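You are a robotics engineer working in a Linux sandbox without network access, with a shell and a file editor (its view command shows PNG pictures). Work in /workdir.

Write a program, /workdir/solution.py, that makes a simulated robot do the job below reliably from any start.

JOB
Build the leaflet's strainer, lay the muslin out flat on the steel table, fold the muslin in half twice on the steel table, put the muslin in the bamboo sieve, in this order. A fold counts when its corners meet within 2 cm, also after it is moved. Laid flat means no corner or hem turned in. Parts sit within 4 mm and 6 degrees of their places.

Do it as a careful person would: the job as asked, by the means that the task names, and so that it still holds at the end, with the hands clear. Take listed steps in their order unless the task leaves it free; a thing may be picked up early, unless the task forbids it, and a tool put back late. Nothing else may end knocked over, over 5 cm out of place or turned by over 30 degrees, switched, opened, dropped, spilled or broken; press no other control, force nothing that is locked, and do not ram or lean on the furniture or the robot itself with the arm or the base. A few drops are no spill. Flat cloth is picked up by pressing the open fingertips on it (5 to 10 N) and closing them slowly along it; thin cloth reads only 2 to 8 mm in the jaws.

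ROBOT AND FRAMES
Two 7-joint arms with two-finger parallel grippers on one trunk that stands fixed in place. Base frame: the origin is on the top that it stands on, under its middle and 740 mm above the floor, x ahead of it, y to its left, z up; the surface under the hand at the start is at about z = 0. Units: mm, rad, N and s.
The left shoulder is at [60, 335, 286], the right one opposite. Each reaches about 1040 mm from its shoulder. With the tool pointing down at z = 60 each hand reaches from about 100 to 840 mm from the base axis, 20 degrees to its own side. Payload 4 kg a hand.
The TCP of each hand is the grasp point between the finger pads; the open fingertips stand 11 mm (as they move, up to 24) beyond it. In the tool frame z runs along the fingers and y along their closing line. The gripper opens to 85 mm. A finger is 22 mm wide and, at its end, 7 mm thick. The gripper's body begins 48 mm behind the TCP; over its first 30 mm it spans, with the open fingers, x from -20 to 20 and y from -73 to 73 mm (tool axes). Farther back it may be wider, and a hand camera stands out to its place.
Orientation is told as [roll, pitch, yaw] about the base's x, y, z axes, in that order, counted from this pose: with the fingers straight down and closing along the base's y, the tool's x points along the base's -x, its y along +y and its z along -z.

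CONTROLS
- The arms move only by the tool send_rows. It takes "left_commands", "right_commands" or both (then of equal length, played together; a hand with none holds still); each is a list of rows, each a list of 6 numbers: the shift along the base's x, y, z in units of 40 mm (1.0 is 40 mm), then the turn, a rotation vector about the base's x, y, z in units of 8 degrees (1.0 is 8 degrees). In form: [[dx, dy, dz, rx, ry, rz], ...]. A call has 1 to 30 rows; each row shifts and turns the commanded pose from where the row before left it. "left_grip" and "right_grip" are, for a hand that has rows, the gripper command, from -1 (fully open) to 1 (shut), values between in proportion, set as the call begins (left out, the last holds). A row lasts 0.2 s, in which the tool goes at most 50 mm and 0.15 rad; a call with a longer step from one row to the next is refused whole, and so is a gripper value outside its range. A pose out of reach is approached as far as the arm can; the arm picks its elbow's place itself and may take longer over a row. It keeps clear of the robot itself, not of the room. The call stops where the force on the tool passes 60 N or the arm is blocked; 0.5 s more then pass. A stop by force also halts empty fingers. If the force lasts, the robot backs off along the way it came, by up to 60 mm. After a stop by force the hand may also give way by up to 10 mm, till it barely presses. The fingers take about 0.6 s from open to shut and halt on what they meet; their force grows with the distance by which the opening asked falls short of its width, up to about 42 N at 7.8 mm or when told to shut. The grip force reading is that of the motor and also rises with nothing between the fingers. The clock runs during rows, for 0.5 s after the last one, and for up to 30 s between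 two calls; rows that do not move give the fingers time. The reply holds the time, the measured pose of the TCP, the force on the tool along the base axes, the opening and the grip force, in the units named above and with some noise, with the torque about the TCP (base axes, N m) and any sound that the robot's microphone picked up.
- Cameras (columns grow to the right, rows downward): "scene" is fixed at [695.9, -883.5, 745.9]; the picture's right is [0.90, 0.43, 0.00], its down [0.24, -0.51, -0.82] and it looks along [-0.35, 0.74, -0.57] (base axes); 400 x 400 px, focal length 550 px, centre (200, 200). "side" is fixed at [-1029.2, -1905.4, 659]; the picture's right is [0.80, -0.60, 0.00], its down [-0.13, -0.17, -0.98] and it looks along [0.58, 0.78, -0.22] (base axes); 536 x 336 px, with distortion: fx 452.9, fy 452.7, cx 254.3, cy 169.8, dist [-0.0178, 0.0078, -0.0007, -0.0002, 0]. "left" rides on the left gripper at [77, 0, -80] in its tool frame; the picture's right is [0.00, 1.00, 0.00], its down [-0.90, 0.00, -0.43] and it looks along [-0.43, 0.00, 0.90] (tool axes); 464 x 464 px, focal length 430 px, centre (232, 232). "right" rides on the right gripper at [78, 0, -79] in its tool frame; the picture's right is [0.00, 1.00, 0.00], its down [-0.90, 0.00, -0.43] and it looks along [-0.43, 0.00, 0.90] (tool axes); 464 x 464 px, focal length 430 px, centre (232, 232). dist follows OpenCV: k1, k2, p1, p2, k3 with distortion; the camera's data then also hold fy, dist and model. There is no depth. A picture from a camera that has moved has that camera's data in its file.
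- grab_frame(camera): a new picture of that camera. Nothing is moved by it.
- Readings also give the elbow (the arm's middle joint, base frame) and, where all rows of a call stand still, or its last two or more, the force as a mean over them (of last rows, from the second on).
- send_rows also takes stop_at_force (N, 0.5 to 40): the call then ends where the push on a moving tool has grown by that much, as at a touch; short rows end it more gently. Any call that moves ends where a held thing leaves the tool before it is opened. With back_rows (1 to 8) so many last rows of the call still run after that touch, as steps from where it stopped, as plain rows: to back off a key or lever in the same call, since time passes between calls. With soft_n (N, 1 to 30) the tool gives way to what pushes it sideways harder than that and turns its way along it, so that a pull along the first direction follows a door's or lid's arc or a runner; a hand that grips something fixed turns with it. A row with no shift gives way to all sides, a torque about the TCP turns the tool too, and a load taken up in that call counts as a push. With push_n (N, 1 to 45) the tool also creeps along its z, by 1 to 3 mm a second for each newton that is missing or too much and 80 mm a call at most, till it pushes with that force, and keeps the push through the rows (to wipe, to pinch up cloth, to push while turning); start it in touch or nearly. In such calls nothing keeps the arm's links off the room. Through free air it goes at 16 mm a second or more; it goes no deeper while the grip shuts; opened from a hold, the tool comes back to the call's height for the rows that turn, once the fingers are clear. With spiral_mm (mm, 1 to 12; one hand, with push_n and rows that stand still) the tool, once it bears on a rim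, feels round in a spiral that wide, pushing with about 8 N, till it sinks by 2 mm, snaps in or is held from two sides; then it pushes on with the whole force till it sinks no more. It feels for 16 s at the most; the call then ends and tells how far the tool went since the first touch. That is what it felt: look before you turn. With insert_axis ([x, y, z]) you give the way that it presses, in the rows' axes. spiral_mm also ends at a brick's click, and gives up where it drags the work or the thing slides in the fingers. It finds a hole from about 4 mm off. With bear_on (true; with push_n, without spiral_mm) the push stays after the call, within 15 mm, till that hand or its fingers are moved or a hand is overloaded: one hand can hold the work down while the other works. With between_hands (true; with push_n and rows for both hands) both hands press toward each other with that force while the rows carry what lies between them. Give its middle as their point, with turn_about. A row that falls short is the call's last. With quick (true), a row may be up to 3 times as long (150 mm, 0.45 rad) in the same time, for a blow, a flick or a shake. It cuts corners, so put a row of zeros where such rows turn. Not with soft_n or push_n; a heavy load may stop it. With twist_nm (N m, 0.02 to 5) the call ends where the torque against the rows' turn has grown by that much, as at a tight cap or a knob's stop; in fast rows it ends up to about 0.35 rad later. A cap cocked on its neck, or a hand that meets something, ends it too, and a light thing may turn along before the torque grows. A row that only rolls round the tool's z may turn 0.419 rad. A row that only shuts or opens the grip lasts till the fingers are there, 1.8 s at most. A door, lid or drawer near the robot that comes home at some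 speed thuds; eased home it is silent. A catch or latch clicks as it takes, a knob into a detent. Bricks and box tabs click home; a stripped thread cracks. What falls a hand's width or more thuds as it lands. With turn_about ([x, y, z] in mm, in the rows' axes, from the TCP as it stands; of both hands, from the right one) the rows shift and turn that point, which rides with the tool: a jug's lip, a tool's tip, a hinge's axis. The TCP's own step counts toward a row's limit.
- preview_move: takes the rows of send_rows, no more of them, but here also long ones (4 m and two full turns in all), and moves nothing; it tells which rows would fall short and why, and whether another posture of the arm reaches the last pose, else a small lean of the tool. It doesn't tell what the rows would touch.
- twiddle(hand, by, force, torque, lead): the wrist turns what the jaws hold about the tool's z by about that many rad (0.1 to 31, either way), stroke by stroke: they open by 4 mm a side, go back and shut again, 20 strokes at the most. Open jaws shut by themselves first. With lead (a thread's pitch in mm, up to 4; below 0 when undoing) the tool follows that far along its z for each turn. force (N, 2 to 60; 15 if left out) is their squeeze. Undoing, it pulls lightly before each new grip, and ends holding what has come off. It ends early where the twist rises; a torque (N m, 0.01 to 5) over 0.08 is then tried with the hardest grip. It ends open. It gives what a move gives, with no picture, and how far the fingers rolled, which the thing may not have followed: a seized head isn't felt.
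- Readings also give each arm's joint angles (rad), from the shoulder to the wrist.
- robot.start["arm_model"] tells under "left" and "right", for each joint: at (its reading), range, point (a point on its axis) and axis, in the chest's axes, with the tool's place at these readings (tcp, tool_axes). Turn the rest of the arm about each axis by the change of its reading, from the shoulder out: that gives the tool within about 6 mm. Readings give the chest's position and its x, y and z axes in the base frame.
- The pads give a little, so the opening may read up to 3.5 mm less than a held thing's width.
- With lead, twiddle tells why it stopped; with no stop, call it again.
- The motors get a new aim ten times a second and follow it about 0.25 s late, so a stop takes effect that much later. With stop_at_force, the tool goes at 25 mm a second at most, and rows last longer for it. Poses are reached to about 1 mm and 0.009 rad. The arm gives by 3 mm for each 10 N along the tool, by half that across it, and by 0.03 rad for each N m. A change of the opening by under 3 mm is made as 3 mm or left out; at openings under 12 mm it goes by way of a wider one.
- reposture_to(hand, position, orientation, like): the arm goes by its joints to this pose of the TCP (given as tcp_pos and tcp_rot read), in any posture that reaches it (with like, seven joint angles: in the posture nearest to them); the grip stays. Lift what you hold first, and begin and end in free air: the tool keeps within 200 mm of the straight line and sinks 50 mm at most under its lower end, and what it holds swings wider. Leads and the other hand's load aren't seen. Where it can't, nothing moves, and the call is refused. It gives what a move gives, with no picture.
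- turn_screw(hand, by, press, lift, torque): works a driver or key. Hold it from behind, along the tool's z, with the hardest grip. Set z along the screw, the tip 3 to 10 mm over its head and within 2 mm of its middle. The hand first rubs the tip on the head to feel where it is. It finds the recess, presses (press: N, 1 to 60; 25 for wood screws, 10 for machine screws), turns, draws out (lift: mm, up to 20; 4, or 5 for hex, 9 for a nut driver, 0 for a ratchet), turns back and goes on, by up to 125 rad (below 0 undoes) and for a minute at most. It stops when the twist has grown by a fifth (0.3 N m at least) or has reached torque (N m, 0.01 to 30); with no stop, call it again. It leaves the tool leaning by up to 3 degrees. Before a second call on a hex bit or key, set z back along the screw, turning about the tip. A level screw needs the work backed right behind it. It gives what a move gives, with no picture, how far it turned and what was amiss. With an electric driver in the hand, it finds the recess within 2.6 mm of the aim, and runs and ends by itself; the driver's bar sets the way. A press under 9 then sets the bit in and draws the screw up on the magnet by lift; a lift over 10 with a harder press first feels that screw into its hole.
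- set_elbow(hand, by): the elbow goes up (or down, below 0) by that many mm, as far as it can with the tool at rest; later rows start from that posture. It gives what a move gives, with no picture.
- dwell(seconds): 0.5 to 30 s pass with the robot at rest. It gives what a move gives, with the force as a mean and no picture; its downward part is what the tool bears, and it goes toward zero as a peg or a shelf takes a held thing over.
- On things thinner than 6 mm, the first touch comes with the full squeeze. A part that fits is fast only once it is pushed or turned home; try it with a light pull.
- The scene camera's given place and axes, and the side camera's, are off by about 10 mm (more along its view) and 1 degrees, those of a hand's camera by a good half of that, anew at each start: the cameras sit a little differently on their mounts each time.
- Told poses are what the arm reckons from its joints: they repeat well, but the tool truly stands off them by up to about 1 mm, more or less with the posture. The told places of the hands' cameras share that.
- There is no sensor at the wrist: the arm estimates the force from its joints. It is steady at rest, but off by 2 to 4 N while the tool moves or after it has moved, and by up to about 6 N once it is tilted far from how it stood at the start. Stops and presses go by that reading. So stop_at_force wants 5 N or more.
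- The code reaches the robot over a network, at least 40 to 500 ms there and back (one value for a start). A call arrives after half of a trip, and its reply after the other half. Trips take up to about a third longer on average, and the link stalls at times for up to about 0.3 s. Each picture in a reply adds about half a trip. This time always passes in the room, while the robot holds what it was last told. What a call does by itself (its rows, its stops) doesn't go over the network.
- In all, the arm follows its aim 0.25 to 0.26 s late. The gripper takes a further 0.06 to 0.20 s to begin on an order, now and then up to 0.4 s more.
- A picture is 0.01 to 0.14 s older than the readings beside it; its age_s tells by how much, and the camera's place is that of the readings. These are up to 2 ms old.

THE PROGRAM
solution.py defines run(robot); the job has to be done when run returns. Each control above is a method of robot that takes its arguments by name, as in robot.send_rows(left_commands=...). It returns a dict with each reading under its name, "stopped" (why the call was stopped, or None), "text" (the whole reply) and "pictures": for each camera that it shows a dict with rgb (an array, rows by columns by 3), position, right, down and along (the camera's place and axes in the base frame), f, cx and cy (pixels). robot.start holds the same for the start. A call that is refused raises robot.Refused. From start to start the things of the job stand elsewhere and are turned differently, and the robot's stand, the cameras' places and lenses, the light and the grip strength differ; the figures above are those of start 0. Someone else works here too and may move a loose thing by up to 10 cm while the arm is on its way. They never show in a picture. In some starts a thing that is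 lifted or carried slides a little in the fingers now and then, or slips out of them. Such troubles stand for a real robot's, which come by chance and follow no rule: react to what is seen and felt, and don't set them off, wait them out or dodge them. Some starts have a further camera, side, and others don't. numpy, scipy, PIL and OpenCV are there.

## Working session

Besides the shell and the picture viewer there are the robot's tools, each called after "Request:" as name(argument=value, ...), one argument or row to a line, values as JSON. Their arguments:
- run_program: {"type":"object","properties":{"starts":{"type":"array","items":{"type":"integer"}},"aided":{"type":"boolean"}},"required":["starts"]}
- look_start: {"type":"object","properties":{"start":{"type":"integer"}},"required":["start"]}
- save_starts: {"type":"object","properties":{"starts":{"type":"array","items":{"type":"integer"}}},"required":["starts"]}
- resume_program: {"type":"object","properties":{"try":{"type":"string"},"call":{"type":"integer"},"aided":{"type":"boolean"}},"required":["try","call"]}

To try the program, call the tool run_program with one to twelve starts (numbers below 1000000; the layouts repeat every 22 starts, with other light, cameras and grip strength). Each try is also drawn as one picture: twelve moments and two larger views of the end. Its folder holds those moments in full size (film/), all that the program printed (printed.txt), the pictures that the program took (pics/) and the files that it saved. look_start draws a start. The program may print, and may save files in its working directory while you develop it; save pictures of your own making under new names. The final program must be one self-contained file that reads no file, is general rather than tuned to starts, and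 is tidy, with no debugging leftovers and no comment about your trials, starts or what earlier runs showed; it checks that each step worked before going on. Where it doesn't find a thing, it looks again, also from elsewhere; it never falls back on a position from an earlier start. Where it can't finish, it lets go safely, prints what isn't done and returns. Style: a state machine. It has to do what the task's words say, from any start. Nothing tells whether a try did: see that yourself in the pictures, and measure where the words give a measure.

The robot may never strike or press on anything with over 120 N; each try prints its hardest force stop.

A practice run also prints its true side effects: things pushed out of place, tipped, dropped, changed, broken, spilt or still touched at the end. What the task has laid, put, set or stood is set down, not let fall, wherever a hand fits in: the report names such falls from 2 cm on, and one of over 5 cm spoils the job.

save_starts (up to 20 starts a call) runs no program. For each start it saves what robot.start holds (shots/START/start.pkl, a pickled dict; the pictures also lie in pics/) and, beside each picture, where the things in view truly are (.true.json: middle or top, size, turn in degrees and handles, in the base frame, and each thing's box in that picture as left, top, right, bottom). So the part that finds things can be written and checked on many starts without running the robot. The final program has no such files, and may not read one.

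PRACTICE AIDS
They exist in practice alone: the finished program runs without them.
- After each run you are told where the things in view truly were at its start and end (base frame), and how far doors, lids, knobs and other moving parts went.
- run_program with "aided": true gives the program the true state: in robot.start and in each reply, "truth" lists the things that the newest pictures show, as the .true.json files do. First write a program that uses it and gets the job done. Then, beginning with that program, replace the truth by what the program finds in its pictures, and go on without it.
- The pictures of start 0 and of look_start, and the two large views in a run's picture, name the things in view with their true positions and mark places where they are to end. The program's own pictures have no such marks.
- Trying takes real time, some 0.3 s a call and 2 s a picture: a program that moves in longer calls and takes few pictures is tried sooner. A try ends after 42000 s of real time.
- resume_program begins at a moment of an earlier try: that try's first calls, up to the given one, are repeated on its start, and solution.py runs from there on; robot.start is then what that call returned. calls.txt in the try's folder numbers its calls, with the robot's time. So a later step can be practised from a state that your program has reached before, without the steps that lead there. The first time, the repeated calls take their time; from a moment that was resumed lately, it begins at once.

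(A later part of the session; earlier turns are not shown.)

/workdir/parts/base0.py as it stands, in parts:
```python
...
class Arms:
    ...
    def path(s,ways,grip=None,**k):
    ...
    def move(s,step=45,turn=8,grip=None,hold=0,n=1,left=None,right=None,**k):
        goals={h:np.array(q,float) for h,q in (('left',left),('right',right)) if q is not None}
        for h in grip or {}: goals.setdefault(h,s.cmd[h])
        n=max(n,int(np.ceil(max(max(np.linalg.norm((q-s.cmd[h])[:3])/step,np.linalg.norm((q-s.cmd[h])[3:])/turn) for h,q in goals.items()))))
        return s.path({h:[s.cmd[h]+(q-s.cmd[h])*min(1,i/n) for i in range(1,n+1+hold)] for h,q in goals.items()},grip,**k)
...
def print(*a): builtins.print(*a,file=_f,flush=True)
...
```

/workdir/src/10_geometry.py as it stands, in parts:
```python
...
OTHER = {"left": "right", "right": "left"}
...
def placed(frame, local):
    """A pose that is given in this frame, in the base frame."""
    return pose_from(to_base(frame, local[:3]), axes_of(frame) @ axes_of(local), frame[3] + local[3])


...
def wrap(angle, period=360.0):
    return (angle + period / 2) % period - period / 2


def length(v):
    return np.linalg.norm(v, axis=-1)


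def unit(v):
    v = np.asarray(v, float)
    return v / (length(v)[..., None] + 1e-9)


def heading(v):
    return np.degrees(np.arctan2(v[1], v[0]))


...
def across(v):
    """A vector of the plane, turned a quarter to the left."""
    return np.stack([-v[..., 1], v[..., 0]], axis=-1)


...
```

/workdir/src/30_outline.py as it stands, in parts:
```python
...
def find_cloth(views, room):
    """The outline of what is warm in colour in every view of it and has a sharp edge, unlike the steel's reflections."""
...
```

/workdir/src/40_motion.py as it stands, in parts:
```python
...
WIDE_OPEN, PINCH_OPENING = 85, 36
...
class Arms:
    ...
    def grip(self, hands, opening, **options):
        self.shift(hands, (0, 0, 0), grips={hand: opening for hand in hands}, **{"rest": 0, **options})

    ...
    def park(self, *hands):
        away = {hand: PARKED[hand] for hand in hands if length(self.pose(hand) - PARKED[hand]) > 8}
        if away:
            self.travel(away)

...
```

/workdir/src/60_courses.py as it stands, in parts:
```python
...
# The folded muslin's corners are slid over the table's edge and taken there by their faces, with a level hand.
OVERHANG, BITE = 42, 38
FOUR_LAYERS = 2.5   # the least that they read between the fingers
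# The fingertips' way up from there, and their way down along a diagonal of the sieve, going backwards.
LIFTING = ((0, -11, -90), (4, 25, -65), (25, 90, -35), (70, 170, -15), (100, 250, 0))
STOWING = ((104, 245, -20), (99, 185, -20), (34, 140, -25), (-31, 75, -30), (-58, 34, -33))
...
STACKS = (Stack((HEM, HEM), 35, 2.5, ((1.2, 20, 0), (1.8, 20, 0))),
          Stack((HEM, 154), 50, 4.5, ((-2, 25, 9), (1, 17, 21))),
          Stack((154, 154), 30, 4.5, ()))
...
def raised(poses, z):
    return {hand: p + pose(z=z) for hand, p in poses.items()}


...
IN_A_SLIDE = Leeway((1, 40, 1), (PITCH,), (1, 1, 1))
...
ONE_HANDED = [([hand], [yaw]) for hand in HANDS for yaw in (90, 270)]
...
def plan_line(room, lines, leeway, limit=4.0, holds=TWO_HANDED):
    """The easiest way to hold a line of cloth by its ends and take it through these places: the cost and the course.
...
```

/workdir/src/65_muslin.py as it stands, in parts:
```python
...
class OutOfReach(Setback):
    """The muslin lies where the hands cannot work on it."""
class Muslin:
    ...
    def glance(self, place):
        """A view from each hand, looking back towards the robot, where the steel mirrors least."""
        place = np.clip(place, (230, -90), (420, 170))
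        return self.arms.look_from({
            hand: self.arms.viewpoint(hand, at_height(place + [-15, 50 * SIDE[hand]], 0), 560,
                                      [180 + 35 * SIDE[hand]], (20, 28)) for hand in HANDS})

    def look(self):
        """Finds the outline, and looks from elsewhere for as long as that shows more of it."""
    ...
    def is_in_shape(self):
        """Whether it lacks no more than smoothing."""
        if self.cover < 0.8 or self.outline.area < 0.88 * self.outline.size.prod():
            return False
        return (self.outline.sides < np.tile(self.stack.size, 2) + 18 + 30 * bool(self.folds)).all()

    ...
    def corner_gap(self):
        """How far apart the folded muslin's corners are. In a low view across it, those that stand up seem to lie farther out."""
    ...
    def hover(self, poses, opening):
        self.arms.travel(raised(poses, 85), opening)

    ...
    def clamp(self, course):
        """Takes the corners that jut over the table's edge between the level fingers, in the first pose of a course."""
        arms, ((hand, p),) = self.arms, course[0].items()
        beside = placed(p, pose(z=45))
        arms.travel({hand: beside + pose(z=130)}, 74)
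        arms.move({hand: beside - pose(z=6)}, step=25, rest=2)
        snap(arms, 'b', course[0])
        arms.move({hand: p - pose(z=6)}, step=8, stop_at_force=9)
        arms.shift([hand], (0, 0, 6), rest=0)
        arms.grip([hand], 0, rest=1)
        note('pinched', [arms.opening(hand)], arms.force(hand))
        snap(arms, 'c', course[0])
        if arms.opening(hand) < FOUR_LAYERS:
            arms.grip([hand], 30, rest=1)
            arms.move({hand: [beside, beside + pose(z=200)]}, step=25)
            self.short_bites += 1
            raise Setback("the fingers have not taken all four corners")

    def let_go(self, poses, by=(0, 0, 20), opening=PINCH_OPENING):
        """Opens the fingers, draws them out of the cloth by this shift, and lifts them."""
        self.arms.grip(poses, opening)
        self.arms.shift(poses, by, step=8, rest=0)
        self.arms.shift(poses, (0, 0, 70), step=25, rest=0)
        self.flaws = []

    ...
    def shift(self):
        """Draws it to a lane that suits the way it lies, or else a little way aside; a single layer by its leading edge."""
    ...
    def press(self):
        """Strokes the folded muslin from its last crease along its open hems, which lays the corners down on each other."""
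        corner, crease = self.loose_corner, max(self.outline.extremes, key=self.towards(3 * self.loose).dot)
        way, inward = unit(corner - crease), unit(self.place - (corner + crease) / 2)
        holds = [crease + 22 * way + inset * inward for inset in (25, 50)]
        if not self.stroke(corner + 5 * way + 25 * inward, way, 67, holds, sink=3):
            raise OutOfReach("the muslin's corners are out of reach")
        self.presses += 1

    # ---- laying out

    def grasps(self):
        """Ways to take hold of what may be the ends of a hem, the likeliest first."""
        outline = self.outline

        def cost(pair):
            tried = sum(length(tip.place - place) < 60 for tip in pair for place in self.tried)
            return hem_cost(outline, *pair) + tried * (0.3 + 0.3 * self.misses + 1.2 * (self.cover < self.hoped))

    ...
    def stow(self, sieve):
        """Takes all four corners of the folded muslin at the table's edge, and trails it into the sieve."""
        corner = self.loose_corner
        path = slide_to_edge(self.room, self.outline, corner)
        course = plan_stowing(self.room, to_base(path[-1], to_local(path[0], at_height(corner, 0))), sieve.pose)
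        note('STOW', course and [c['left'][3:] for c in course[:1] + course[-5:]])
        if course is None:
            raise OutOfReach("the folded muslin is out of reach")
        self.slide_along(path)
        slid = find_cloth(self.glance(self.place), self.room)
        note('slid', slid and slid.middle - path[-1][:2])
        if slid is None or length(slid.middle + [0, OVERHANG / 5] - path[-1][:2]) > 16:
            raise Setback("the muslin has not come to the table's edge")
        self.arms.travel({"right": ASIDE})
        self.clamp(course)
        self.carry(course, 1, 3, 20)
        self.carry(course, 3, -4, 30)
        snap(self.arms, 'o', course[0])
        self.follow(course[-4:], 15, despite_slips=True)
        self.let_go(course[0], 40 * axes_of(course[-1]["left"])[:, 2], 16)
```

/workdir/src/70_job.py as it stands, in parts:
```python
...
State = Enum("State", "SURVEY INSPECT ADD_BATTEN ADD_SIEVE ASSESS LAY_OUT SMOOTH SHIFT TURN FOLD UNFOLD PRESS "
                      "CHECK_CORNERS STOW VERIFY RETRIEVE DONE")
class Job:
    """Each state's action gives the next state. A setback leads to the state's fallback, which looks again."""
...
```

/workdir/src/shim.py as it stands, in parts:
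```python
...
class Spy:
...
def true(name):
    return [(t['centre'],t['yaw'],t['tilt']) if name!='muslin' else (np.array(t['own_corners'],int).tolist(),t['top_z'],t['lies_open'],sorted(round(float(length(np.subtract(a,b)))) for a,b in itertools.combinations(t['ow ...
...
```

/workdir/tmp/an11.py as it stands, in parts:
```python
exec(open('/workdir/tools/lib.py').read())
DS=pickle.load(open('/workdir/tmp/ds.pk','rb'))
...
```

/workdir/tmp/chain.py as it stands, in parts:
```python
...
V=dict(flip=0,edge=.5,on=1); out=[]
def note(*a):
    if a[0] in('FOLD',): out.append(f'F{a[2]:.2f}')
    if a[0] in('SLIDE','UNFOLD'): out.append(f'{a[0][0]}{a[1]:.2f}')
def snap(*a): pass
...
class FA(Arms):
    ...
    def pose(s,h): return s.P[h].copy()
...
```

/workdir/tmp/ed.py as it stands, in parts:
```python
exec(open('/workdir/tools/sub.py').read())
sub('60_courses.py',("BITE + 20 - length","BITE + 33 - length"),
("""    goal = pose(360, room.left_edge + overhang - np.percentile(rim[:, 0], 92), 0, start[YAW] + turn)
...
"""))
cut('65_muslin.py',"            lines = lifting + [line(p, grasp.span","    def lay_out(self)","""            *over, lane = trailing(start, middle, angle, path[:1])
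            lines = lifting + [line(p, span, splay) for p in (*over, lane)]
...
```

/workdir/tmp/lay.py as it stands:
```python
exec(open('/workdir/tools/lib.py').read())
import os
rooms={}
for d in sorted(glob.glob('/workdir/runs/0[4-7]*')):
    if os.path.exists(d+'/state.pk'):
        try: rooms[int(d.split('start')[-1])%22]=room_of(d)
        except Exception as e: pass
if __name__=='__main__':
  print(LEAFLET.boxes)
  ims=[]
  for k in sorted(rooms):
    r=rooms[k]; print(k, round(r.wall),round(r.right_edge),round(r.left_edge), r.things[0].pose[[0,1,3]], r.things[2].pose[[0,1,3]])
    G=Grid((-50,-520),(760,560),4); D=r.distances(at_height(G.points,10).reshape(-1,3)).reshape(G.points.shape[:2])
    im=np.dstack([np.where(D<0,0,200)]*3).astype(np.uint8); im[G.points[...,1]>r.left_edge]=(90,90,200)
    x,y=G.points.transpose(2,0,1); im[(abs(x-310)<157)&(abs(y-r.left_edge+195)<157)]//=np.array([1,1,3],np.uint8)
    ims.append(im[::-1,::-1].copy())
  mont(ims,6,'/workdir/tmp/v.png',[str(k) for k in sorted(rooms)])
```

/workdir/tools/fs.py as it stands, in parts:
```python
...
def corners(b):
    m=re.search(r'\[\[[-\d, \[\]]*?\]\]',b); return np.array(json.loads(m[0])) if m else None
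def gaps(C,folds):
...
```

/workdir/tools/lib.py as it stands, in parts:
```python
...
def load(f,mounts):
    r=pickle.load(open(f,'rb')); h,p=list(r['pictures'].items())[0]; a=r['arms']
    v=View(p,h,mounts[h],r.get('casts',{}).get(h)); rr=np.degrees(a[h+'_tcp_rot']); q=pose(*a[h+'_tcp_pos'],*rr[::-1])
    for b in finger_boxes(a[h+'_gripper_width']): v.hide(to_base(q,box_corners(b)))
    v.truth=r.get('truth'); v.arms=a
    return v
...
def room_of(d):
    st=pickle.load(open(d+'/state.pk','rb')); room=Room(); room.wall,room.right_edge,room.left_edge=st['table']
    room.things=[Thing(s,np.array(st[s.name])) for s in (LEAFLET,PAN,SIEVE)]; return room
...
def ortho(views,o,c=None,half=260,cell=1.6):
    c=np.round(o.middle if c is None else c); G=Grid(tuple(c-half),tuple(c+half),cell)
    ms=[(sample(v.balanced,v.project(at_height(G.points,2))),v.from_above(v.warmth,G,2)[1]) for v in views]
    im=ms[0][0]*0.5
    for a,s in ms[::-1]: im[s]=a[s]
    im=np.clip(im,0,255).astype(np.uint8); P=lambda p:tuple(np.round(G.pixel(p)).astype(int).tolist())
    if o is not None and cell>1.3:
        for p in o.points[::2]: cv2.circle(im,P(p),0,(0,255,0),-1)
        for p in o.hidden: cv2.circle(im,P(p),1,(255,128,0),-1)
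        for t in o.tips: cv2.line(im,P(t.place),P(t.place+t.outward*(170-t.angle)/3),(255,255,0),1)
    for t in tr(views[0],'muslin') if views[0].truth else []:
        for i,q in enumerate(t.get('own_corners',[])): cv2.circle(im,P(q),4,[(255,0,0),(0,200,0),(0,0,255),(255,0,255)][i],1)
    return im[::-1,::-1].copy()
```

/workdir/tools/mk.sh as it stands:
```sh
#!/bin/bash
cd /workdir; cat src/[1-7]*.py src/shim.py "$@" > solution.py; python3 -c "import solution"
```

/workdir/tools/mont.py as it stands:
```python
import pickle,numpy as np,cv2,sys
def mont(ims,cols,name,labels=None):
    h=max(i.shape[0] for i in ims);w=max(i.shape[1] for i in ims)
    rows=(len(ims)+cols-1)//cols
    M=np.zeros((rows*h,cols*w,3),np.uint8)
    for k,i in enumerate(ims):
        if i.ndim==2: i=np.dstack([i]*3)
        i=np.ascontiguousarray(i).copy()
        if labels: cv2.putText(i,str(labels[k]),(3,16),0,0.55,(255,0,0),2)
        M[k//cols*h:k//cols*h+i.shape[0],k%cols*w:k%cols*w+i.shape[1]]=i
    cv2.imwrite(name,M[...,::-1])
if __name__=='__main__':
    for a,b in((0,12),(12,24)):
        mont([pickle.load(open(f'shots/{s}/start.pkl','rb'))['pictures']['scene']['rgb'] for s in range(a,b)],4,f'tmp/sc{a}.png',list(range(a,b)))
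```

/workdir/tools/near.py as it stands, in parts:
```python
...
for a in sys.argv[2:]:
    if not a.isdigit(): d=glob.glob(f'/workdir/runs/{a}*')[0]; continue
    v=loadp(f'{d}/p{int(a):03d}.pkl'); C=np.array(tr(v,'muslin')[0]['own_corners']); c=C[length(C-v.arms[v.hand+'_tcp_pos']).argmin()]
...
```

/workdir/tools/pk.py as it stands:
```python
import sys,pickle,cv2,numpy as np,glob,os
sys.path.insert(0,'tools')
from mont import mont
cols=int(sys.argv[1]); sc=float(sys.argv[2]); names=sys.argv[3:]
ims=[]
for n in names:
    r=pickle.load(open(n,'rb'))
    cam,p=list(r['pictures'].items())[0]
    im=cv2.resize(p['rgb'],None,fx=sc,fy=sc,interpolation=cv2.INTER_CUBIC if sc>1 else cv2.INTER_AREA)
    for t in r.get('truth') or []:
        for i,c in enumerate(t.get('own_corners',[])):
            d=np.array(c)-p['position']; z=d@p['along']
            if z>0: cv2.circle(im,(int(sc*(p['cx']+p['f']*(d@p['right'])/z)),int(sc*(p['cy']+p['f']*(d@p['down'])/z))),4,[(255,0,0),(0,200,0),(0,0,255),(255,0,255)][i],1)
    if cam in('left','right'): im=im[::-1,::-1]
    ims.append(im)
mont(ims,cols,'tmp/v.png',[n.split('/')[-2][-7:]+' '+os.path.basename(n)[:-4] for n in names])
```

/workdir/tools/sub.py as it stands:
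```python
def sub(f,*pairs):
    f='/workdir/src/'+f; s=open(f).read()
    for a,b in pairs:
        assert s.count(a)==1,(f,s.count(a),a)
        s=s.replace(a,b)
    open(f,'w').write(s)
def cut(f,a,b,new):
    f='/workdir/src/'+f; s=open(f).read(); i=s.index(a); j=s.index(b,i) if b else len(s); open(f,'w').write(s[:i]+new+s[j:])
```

```bash
cd /workdir && python3 tools/pk.py 4 0.8 runs/097_start215/p{229,243,261}.pkl runs/097_start224/p229.pkl runs/097_start223/p24{7,8}.pkl runs/097_start225/p44{3,4}.pkl; grep -ah -E "slid|END " runs/09[2357]*/log.txt runs/08[89]*/log.txt | sed -E 's/\[\(\[\[.*\]\], //' | cut -d' ' -f4- | paste -sd' ' | sed 's/slid/\nslid/g' | cut -c1-150
```

```text
slid [ 0.3 -9.5] END ((1.02), ([1.3, 1.1, 5.5, 3.7])) 105.0, 0.25, [3, 4, 9, 9, 9, 10])] 
slid [ 1.2 -8.7] END ((1.04), ([4.5, 4.1, 2.8, 4.2])) 104.0, 0.25, [5, 6, 7, 9, 10, 13])] 
slid [ 0.3 -7.9] END ((0.98), ([-8. , -0.3,  5.4, -4. ])) 118.0, 0.24, [7, 7, 14, 15, 16, 18])] 
slid [  6.2 -18.1] END ((1.03), ([4.3, 1.4, 4.9, 4. ])) 106.0, 0.25, [4, 4, 5, 7, 10, 11])] END None -690.0, 0.3, [34, 48, 78, 98, 101, 128])] END Non
slid [ 1.6 -9.3] END ((0.98), ([ 6.7,  0.9,  7.1, -2.9])) 111.0, 0.25, [2, 6, 8, 12, 14, 15])] 
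slid [-0.5 -9.1] END ((1.04), ([8.1, 2.2, 5.1, 5.5])) 106.0, 0.26, [3, 5, 6, 8, 10, 13])] 
slid [ 1.2 -8.8] END ((1.00), ([  3.8, -14.5,   6.9,   6.5])) 109.0, 0.24, [3, 5, 6, 7, 10, 12])] 
slid [ 3.  -8.1] END ((1.05), ([6.9, 2.3, 9. , 6.8])) 107.0, 0.26, [6, 10, 12, 14, 14, 15])] 
slid [ 2.2 -8.7] END ((1.00), ([2.5, 0.5, 4.2, 1.3])) 103.0, 0.25, [4, 6, 8, 9, 10, 12])] 
slid [ 2.3 -8.3] END ((1.06), ([7.5, 4.2, 4.8, 7. ])) 104.0, 0.26, [3, 10, 10, 12, 16, 19])] 
slid [ 1.2 -7.4] END ((0.98), ([  4.9, -13.6,   3.3,   3.2])) 108.0, 0.25, [2, 6, 8, 14, 14, 15])] END None 40.0, 0.33, [52, 104, 209, 237, 260, 268])
slid [-0.2 -8.4] END ((1.04), ([3.2, 3.6, 7.5, 4.7])) 105.0, 0.25, [1, 4, 5, 16, 19, 20])] 
slid [ 1.9 -7.3] END ((1.06), ([5. , 3.6, 6.1, 5. ])) 109.0, 0.26, [7, 8, 13, 13, 13, 16])] 
slid [ 2.4 -7.4] END ((1.07), ([ 5. ,  9.6,  6.7, -1.3])) 103.0, 0.26, [2, 12, 13, 14, 17, 18])] 
slid [ 0.6 -8.7] END ((0.95), ([ -3.6,   2.2,   7.6, -17.5])) 116.0, 0.23, [7, 7, 9, 13, 18, 18])] 
slid [ 3.1 -8.4] END ((0.95), ([ -0.4, -28.5,  16.9,   5.1])) 113.0, 0.23, [8, 15, 16, 25, 25, 27])] END None 41.0, 0.23, [8, 69, 71, 96, 161, 163])] 
slid [ 1.1 -8.9] END ((1.04), ([7.9, 6.5, 4.9, 1.8])) 109.0, 0.25, [6, 8, 9, 11, 14, 16])] 
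slid [ 1.6 -8.4] END ((1.09), ([15.3,  6.3,  2.8, 10.9])) 107.0, 0.27, [4, 13, 14, 14, 16, 25])] END None 39.0, 0.25, [14, 26, 40, 129, 153, 167])] 
slid [ 1.2 -8.1] END ((0.97), ([  8.8, -13.5,  13.3,   3.2])) 113.0, 0.24, [11, 11, 12, 15, 22, 23])] 
slid [ 0.9 -8.8] END ((1.05), ([5. , 3.5, 5. , 3.5])) 106.0, 0.26, [5, 7, 10, 13, 14, 16])] 
slid [ 2.6 -8.5] END ((1.03), ([ 3.9,  4.4,  3.7, -5.1])) 110.0, 0.25, [2, 5, 6, 7, 10, 10])] 
slid [  2.1 -10.2] END ((0.93), ([  5.1,   5.8, -25.5,   2.6])) 113.0, 0.23, [2, 4, 5, 14, 16, 17])] 
slid [ 1.2 -8.5] END ((1.05), ([4.7, 3.6, 5.7, 4.5])) 101.0, 0.26, [4, 8, 8, 9, 9, 14])] 
slid [ -2.1 -28.2] END None 15.0, 0.27, [3, 7, 12, 14, 15, 16])] 
slid [ -4.9 -26.2] END None 14.0, 0.27, [3, 7, 12, 14, 14, 15])] 
slid [-0.6 -9.1] END ((1.07), ([ 3.9,  6.6, 11.3,  5. ])) 104.0, 0.27, [1, 7, 9, 10, 11, 12])] 
slid [ 2.5 -8.7] END ((1.09), ([ 2.2,  4.1, 13.1, 11.7])) 102.0, 0.26, [7, 13, 13, 14, 18, 22])] 
slid [ 6.7 -7.5] END ((0.99), ([ 13.1, -19.7,   6.6,   4.6])) 118.0, 0.24, [8, 9, 10, 14, 15, 22])] 
slid [ 2.4 -8.6] END 1.0 0.0 113.0, 0.24, [4, 6, 7, 8, 11, 11])] 
slid [ 1.5 -7.4] END 1.0 0.0 107.0, 0.25, [6, 15, 16, 17, 19, 24])] 
slid [ 0.4 -9.1] END 1.0 0.0 101.0, 0.26, [2, 8, 8, 9, 11, 12])] 
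slid [ 1.9 -8. ] END 1.0 0.0 108.0, 0.26, [5, 6, 9, 10, 11, 11])] 
slid [ 2.8 -6. ] END 1.0 0.0 109.0, 0.27, [7, 22, 24, 29, 32, 37])] 
slid [ 1.5 -6.9] END 1.0 0.0 114.0, 0.25, [12, 13, 14, 16, 20, 25])] 
slid [ 1.5 -7.6] END 1.0 0.13 140.0, 0.29, [11, 23, 24, 234, 255, 258])] 
slid [ 1.7 -7.9] END 0.93 0.0 129.0, 0.21, [2, 5, 6, 11, 13, 14])] 
slid [ 2.  -8.6] END 1.0 0.0 105.0, 0.26, [2, 7, 11, 12, 16, 16])] 
slid [ 3.2 -8.2] END 1.0 0.0 128.0, 0.27, [10, 15, 20, 176, 189, 194])] 
slid [ 2.6 -9.1] END 1.0 0.0 106.0, 0.26, [3, 9, 9, 9, 16, 16])] 
slid [ 1.1 -6.9] END 1.0 0.0 113.0, 0.26, [4, 15, 18, 19, 20, 22])] 
slid [  4.9 -13.2] END 1.0 0.0 100.0, 0.26, [2, 4, 6, 8, 11, 12])]
```

View /workdir/tmp/v.png

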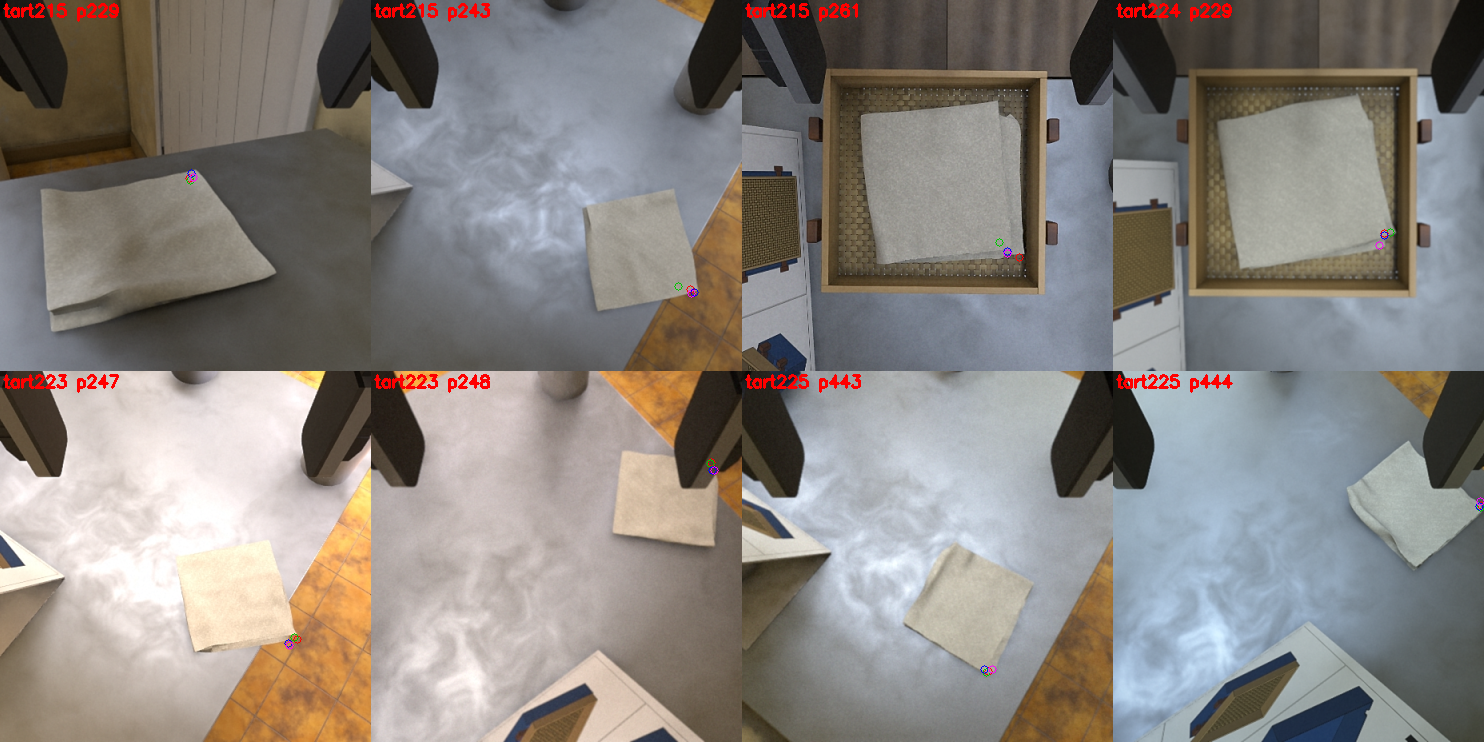

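```bash
cd /workdir && cat > tmp/edge.py <<'EOF'
exec(open('/workdir/tools/lib.py').read())
import json,os
f=lambda a:str(np.round(a).astype(int).tolist()).replace(' ','')
G=lambda C:'%.0f/%.0f'%(length((C[:,None]-C)[...,:2]).max(),length(C[:,None]-C).max())
for d in sorted(sum((glob.glob(f'/workdir/runs/{a}*') for a in sys.argv[1:]),[])):
    if not os.path.exists(d+'/state.pk'): continue
    room=room_of(d); s=None
    for l in open(d+'/log.txt'):
        b=l.split('] ',1)[-1]; m=re.search(r'\[\[[-\d, \[\]]*?\]\]',b)
        if b.startswith('LOOK') and m: C0=np.array(json.loads(m[0]),float)
        if b.startswith('slid'):
            n=int(l[1:].split()[0]); T=[t for t in pickle.load(open(f'{d}/p{n-1:03d}.pkl','rb'))['truth'] if t['name']=='muslin']; C=np.array(T[0]['own_corners']); C=C[np.argsort(C[:,2])]
            s=f"{d[-3:]}@{n} {G(C0)} edge {G(C)} "+f(C[:,1:]-[room.left_edge,0])
        if b.startswith('pinched') and s: s+=' g'+b[9:12]
        if b.startswith('END') and s and m: print(s,'end',G(np.array(json.loads(m[0]),float))); s=None
EOF
python3 tmp/edge.py 088 089 092 095 097
```

```text
159@319 5/12 edge 15/24 [[22,-23],[27,-20],[37,-5],[35,-5]] g2.7 end 7/11
160@326 14/29 edge 22/44 [[21,-25],[37,-11],[36,-5],[39,14]] g2.7 end 19/24
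162@212 16/16 edge 17/25 [[25,-17],[34,-5],[32,3],[35,4]] g2.7 end 12/12
165@222 13/13 edge 11/11 [[30,-13],[26,-10],[32,-5],[31,-4]] g2.8 end 11/11
166@287 36/36 edge 35/36 [[20,-3],[25,1],[20,5],[5,10]] g2.9 end 37/37
167@350 27/27 edge 27/27 [[26,-9],[28,2],[34,6],[26,7]] g2.9 end 25/25
168@274 43/43 edge 43/43 [[23,-8],[26,-5],[14,-1],[26,-1]] g2.3 end 256/258
169@238 9/15 edge 10/19 [[28,-21],[29,-20],[36,-12],[34,-4]] g2.7 end 10/14
170@221 18/21 edge 19/26 [[29,-23],[26,-18],[35,0],[36,1]] g2.8 end 13/16
171@270 16/21 edge 15/29 [[36,-10],[24,0],[33,9],[33,19]] g2.3 end 194/194
175@243 20/25 edge 17/31 [[26,-21],[36,-10],[33,5],[37,7]] g2.9 end 11/16
177@291 20/20 edge 19/23 [[29,-15],[27,-12],[34,-1],[25,5]] g2.8 end 21/22
196@214 3/14 edge 10/28 [[23,-18],[29,-14],[31,5],[33,8]] g2.9 end 6/12
178@258 9/11 edge 11/15 [[32,-12],[31,-10],[42,-2],[40,1]] g2.9 end 5/10
179@246 14/14 edge 13/15 [[30,-14],[35,-9],[29,-6],[36,-3]] g2.8 end 9/13
180@549 16/16 edge 16/17 [[34,-10],[34,-3],[32,1],[31,1]] g2.7 end 18/18
181@243 8/9 edge 9/11 [[30,-11],[31,-8],[31,-2],[34,-2]] g2.8 end 11/11
183@392 6/14 edge 20/35 [[19,-24],[34,-19],[38,-8],[39,5]] g2.8 end 7/15
184@259 7/7 edge 11/23 [[25,-21],[33,-10],[36,-3],[35,-1]] g2.7 end 12/13
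188@289 6/8 edge 6/15 [[34,-18],[33,-17],[39,-7],[35,-4]] g2.9 end 11/12
189@261 14/14 edge 15/23 [[27,-18],[20,-16],[29,-5],[35,1]] g3.2 end 15/15
191@236 11/13 edge 13/15 [[29,-12],[27,-10],[33,-3],[40,-3]] g2.8 end 7/12
192@243 26/27 edge 29/29 [[24,-11],[9,-8],[31,-7],[37,-7]] g2.9 end 16/19
193@258 8/11 edge 14/21 [[23,-24],[30,-19],[35,-11],[35,-8]] g2.8 end 14/15
194@275 15/19 edge 17/26 [[28,-17],[26,-15],[29,-13],[35,4]] g2.9 end 13/20
195@591 16/17 edge 17/25 [[19,-22],[19,-20],[29,-14],[28,-4]] g3.3 end 15/16
197@286 11/13 edge 16/24 [[21,-25],[32,-19],[33,-7],[36,-7]] g2.8 end 11/18
198@455 12/14 edge 16/20 [[27,-23],[18,-22],[34,-18],[33,-9]] g2.8 end 17/18
208@252 13/16 edge 20/23 [[21,-18],[36,-17],[27,-15],[35,-7]] g2.7 end 25/27
214@546 7/13 edge 11/23 [[26,-23],[34,-14],[37,-7],[33,-1]] g2.9 end 13/16
215@244 5/8 edge 21/26 [[14,-26],[30,-19],[33,-16],[35,-10]] g2.8 end 24/25
215@496 19/20 edge 21/28 [[20,-18],[24,-14],[33,-8],[29,2]] g2.8 end 22/23
219@654 15/15 edge 16/17 [[27,-14],[36,-12],[21,-11],[34,0]] g3.1 end 10/16
220@669 11/11 edge 11/12 [[31,-13],[29,-12],[32,-10],[31,-6]] g2.9 end 10/10
221@351 10/16 edge 9/25 [[27,-17],[29,-14],[35,-9],[32,7]] g2.9 end 9/17
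222@461 11/11 edge 10/14 [[32,-13],[33,-10],[27,-8],[33,-2]] g2.7 end 12/14
223@248 15/15 edge 15/16 [[29,-8],[27,-8],[34,-3],[28,-1]] end 15/16
223@290 15/15 edge 15/15 [[30,-8],[28,-8],[35,-4],[29,-1]] end 15/15
223@328 15/15 edge 15/16 [[30,-8],[28,-8],[35,-3],[29,-1]] g3.1 end 12/12
224@212 16/18 edge 18/22 [[25,-19],[24,-16],[34,-3],[31,-1]] g3.6 end 18/22
225@663 24/26 edge 23/28 [[32,-5],[28,-4],[34,2],[29,10]] g2.9 end 18/22
```

```bash
cd /workdir && cat > tmp/e.py <<'EOF'
exec(open('/workdir/tools/sub.py').read())
sub('60_courses.py',
('OVERHANG, BITE = 42, 38','OVERHANG, BITE = 44, 31'),
('LIFTING = ((0, -11, -90),','LIFTING = ((0, -6, -90),'),
('((-2, 25, 9), (1, 17, 21))','((-0.5, 25, 9), (1, 17, 21))'))
sub('65_muslin.py',
('''        """Takes the corners that jut over the table's edge between the level fingers, in the first pose of a course."""
''','''        """Takes the corners that jut over the table's edge between the level fingers, in the first pose of a course.

        The fingers first draw outward, nearly shut, so that a corner that droops is not doubled under.
        """
'''),
('beside = placed(p, pose(z=45))','beside, deep = (placed(p, pose(z=back)) for back in (40, -10))'),
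('''        arms.move({hand: beside - pose(z=6)}, step=25, rest=2)
        snap(arms, 'b', course[0])
        arms.move({hand: p - pose(z=6)}, step=8, stop_at_force=9)
        arms.shift([hand], (0, 0, 6), rest=0)
''','''        arms.move({hand: beside - pose(z=11)}, step=25, rest=2)
        arms.move({hand: deep - pose(z=11)}, step=8, stop_at_force=9)
        arms.shift([hand], (0, 0, 11), rest=0)
        arms.grip([hand], 16)
        arms.move({hand: p}, step=4)
'''),
('''        slid = find_cloth(self.glance(self.place), self.room)
        note('slid', slid and slid.middle - path[-1][:2])
        if slid is None or length(slid.middle + [0, OVERHANG / 5] - path[-1][:2]) > 16:
''','''        self.look()
        note('slid', self.place - path[-1][:2])
        if length(self.place + [0, OVERHANG / 5] - path[-1][:2]) > 16:
'''),
('''    # ---- laying out
''','''    def square(self, depth, width):
        """Nudges the folded muslin's layers together from both sides of its loose corner, as one squares a pack of cards."""
        arms, rim, outward = self.arms, self.outline.points, unit(self.loose_corner - self.place)
        front = (rim @ outward).max()
        sides = rim[rim @ outward > front - depth] @ across(outward)
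        place = (front - depth + 11) * outward + (sides.min() + sides.max()) / 2 * across(outward)
        course = plan_line(self.room, [[pose(*place, 0, heading(outward) + 90)]], IN_A_SLIDE, holds=ONE_HANDED)[1]
        note('SQUARE', depth, width, np.ptp(sides), course)
        if course is None:
            raise OutOfReach("the muslin's corners are out of reach")
        (hand,) = course[0]
        arms.park(OTHER[hand])
        self.hover(course[0], min(np.ptp(sides) + 12, WIDE_OPEN))
        arms.move(raised(course[0], 2), step=20, rest=2)
        arms.shift([hand], (0, 0, 0), rest=7, push_n=5)
        arms.grip([hand], width, push_n=5, rest=2)
        snap(arms, 'q', course[0])
        note('in', true('muslin'))
        self.let_go(course[0], opening=np.ptp(sides))

    # ---- laying out
'''))
EOF
python3 tmp/e.py && cat > tmp/r_x.py <<'EOF'
def run(robot):
  try:
    k=int(np.sum(robot.start['pictures']['scene']['rgb'][::50,::50]))
    var=dict(d=(16,26)[k%2]); V.update(var); note('VAR',var)
    job=Job(Spy(robot)); a,f,n=job.states[State.ASSESS]; done=[]
    def assess():
        s=a(); M=job.muslin
        if done: return State.DONE
        if M.folds==2:
            done.append(1); V['snap']=1; d=V['d']
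            for over in (6,16,26):
                note('STATE SQ%d'%over); M.square(d,2*d-over); a()
            V['snap']=0
            note('STATE PRESS'); M.press(); a(); M.corner_gap()
            return State.STOW
        if M.folds==1 and s is State.UNFOLD and M.is_in_shape(): return State.TURN if abs(wrap(M.facing - 180)) > 20 else State.FOLD
        if M.folds==0 and M.is_in_shape() and (s is State.LAY_OUT and M.cover>.9 or time.time()-_T0>1500): return State.FOLD
        if s is State.UNFOLD or time.time()-_T0>(1600 if M.folds==0 else 2400): return State.DONE
        return s
    job.states[State.RETRIEVE]=(lambda:State.DONE,None,1)
    job.states[State.ASSESS]=(assess,f,70); job.run()
  except Exception as e: note(traceback.format_exc()); print('EXC',e)
EOF
tools/mk.sh tmp/r_x.py; cat tmp/dry.py | head -30; cat tmp/chain.py | head -40
```

```text
import os; os.chdir('/workdir/tmp')
exec(open('/workdir/solution.py').read())
st=STATES[366.0]; room=Room(); room.wall,room.right_edge,room.left_edge=st['table']; room.things=[Thing(s,np.array(st[s.name])) for s in (LEAFLET,PAN,SIEVE)]
for E in (400,500):
  room.left_edge=E
  for x in (280,330,380):
    C=np.array([[75,34],[-75,34],[-75,-280],[75,-280]])+[x,E]
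    for aside in (30,-30):
      for y in (90,270):
        cost,course=plan_line(room,leafing(C,aside),Leeway((22,40,35),()),holds=[(('left',),(y,))]); print(E,x,aside,y,round(cost,2),course and [c['left'][3:] for c in course[::4]])
__name__='x'
exec(open('/workdir/tmp/lay.py').read())
V=dict(flip=0,edge=.5,on=1); out=[]
def note(*a):
    if a[0] in('FOLD',): out.append(f'F{a[2]:.2f}')
    if a[0] in('SLIDE','UNFOLD'): out.append(f'{a[0][0]}{a[1]:.2f}')
def snap(*a): pass
def rect(c,size,yaw=0):
    K=np.array([(-1,-1),(1,-1),(1,1),(-1,1),(-1,-1)])*np.array(size)/2
    P=np.vstack([between(a,b,int(length(b-a)/2)) for a,b in zip(K,K[1:])])
    return Outline(np.float32(to_base(pose(*c,0,yaw),at_height(P,0))[:,:2]),[])
class FA(Arms):
    def __init__(s,room): s.room=room; s.P=dict(PARKED); s.readings={'stopped':None}
    def pose(s,h): return s.P[h].copy()
    def opening(s,h): return 2
    def force(s,h): return np.zeros(3)
    def play(s,paths,*a,**k): s.P.update({h:p[-1] for h,p in paths.items()}); return False
    def travel(s,goals,opening=None): s.move(s.route(goals,opening))
    def look(s,h): return None
def put(M,size,yaw=1): M.outline=rect(M.place,size,yaw); out.append(str(M.place.round().astype(int).tolist()))
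if len(sys.argv)>1:
  for k in eval(sys.argv[1]):
    room=rooms[k]; M=Muslin(FA(room),room); M.check_edges=lambda *a:None; out=[]; t=time.time(); M.facing=270
    try:
        put(M,(312,312)); M.fold(); put(M,(312,155)); M.turn(); put(M,(155,312)); M.fold(); put(M,(155,155))
        corner=M.loose_corner; path=slide_to_edge(room,M.outline,corner)
        out.append('stow' if plan_stowing(room,to_base(path[-1],to_local(path[0],at_height(corner,0))),room.things[2].pose) else 'NOSTOW')
        M.glance(M.place); M.unfold(); M.glance(M.place); M.slide_along(path)
    except Setback as e: out.append(str(e))
    print(k,*out,round(time.time()-t),flush=True)
```

```bash
cd /workdir && sed -e "s/        corner=M.loose_corner; path/        M.square(26,30); M.press(); corner=M.loose_corner; path/" -e "s/^def snap/true=lambda n:0\ndef snap/" -e "s/M.glance(M.place); M.unfold();.*/M.look=lambda:setattr(M,'place',path[-1][:2]-[0,8]); FA.opening=lambda s,h:3; M.stow(room.things[2])/" tmp/chain.py > tmp/chain2.py && python3 tmp/chain2.py "0,1,20"
```

```text
0 [330, 200] F0.05 [400, 275] S0.00 [380, 200] F0.15 [400, 275] stow S0.00 4
1 [290, 299] F1.97 [370, 374] S0.11 [380, 260] F0.45 [370, 374] stow S0.00 9
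20 [250, 140] F1.25 [310, 275] S0.00 [380, 200] F0.92 [310, 275] stow S0.02 10
```

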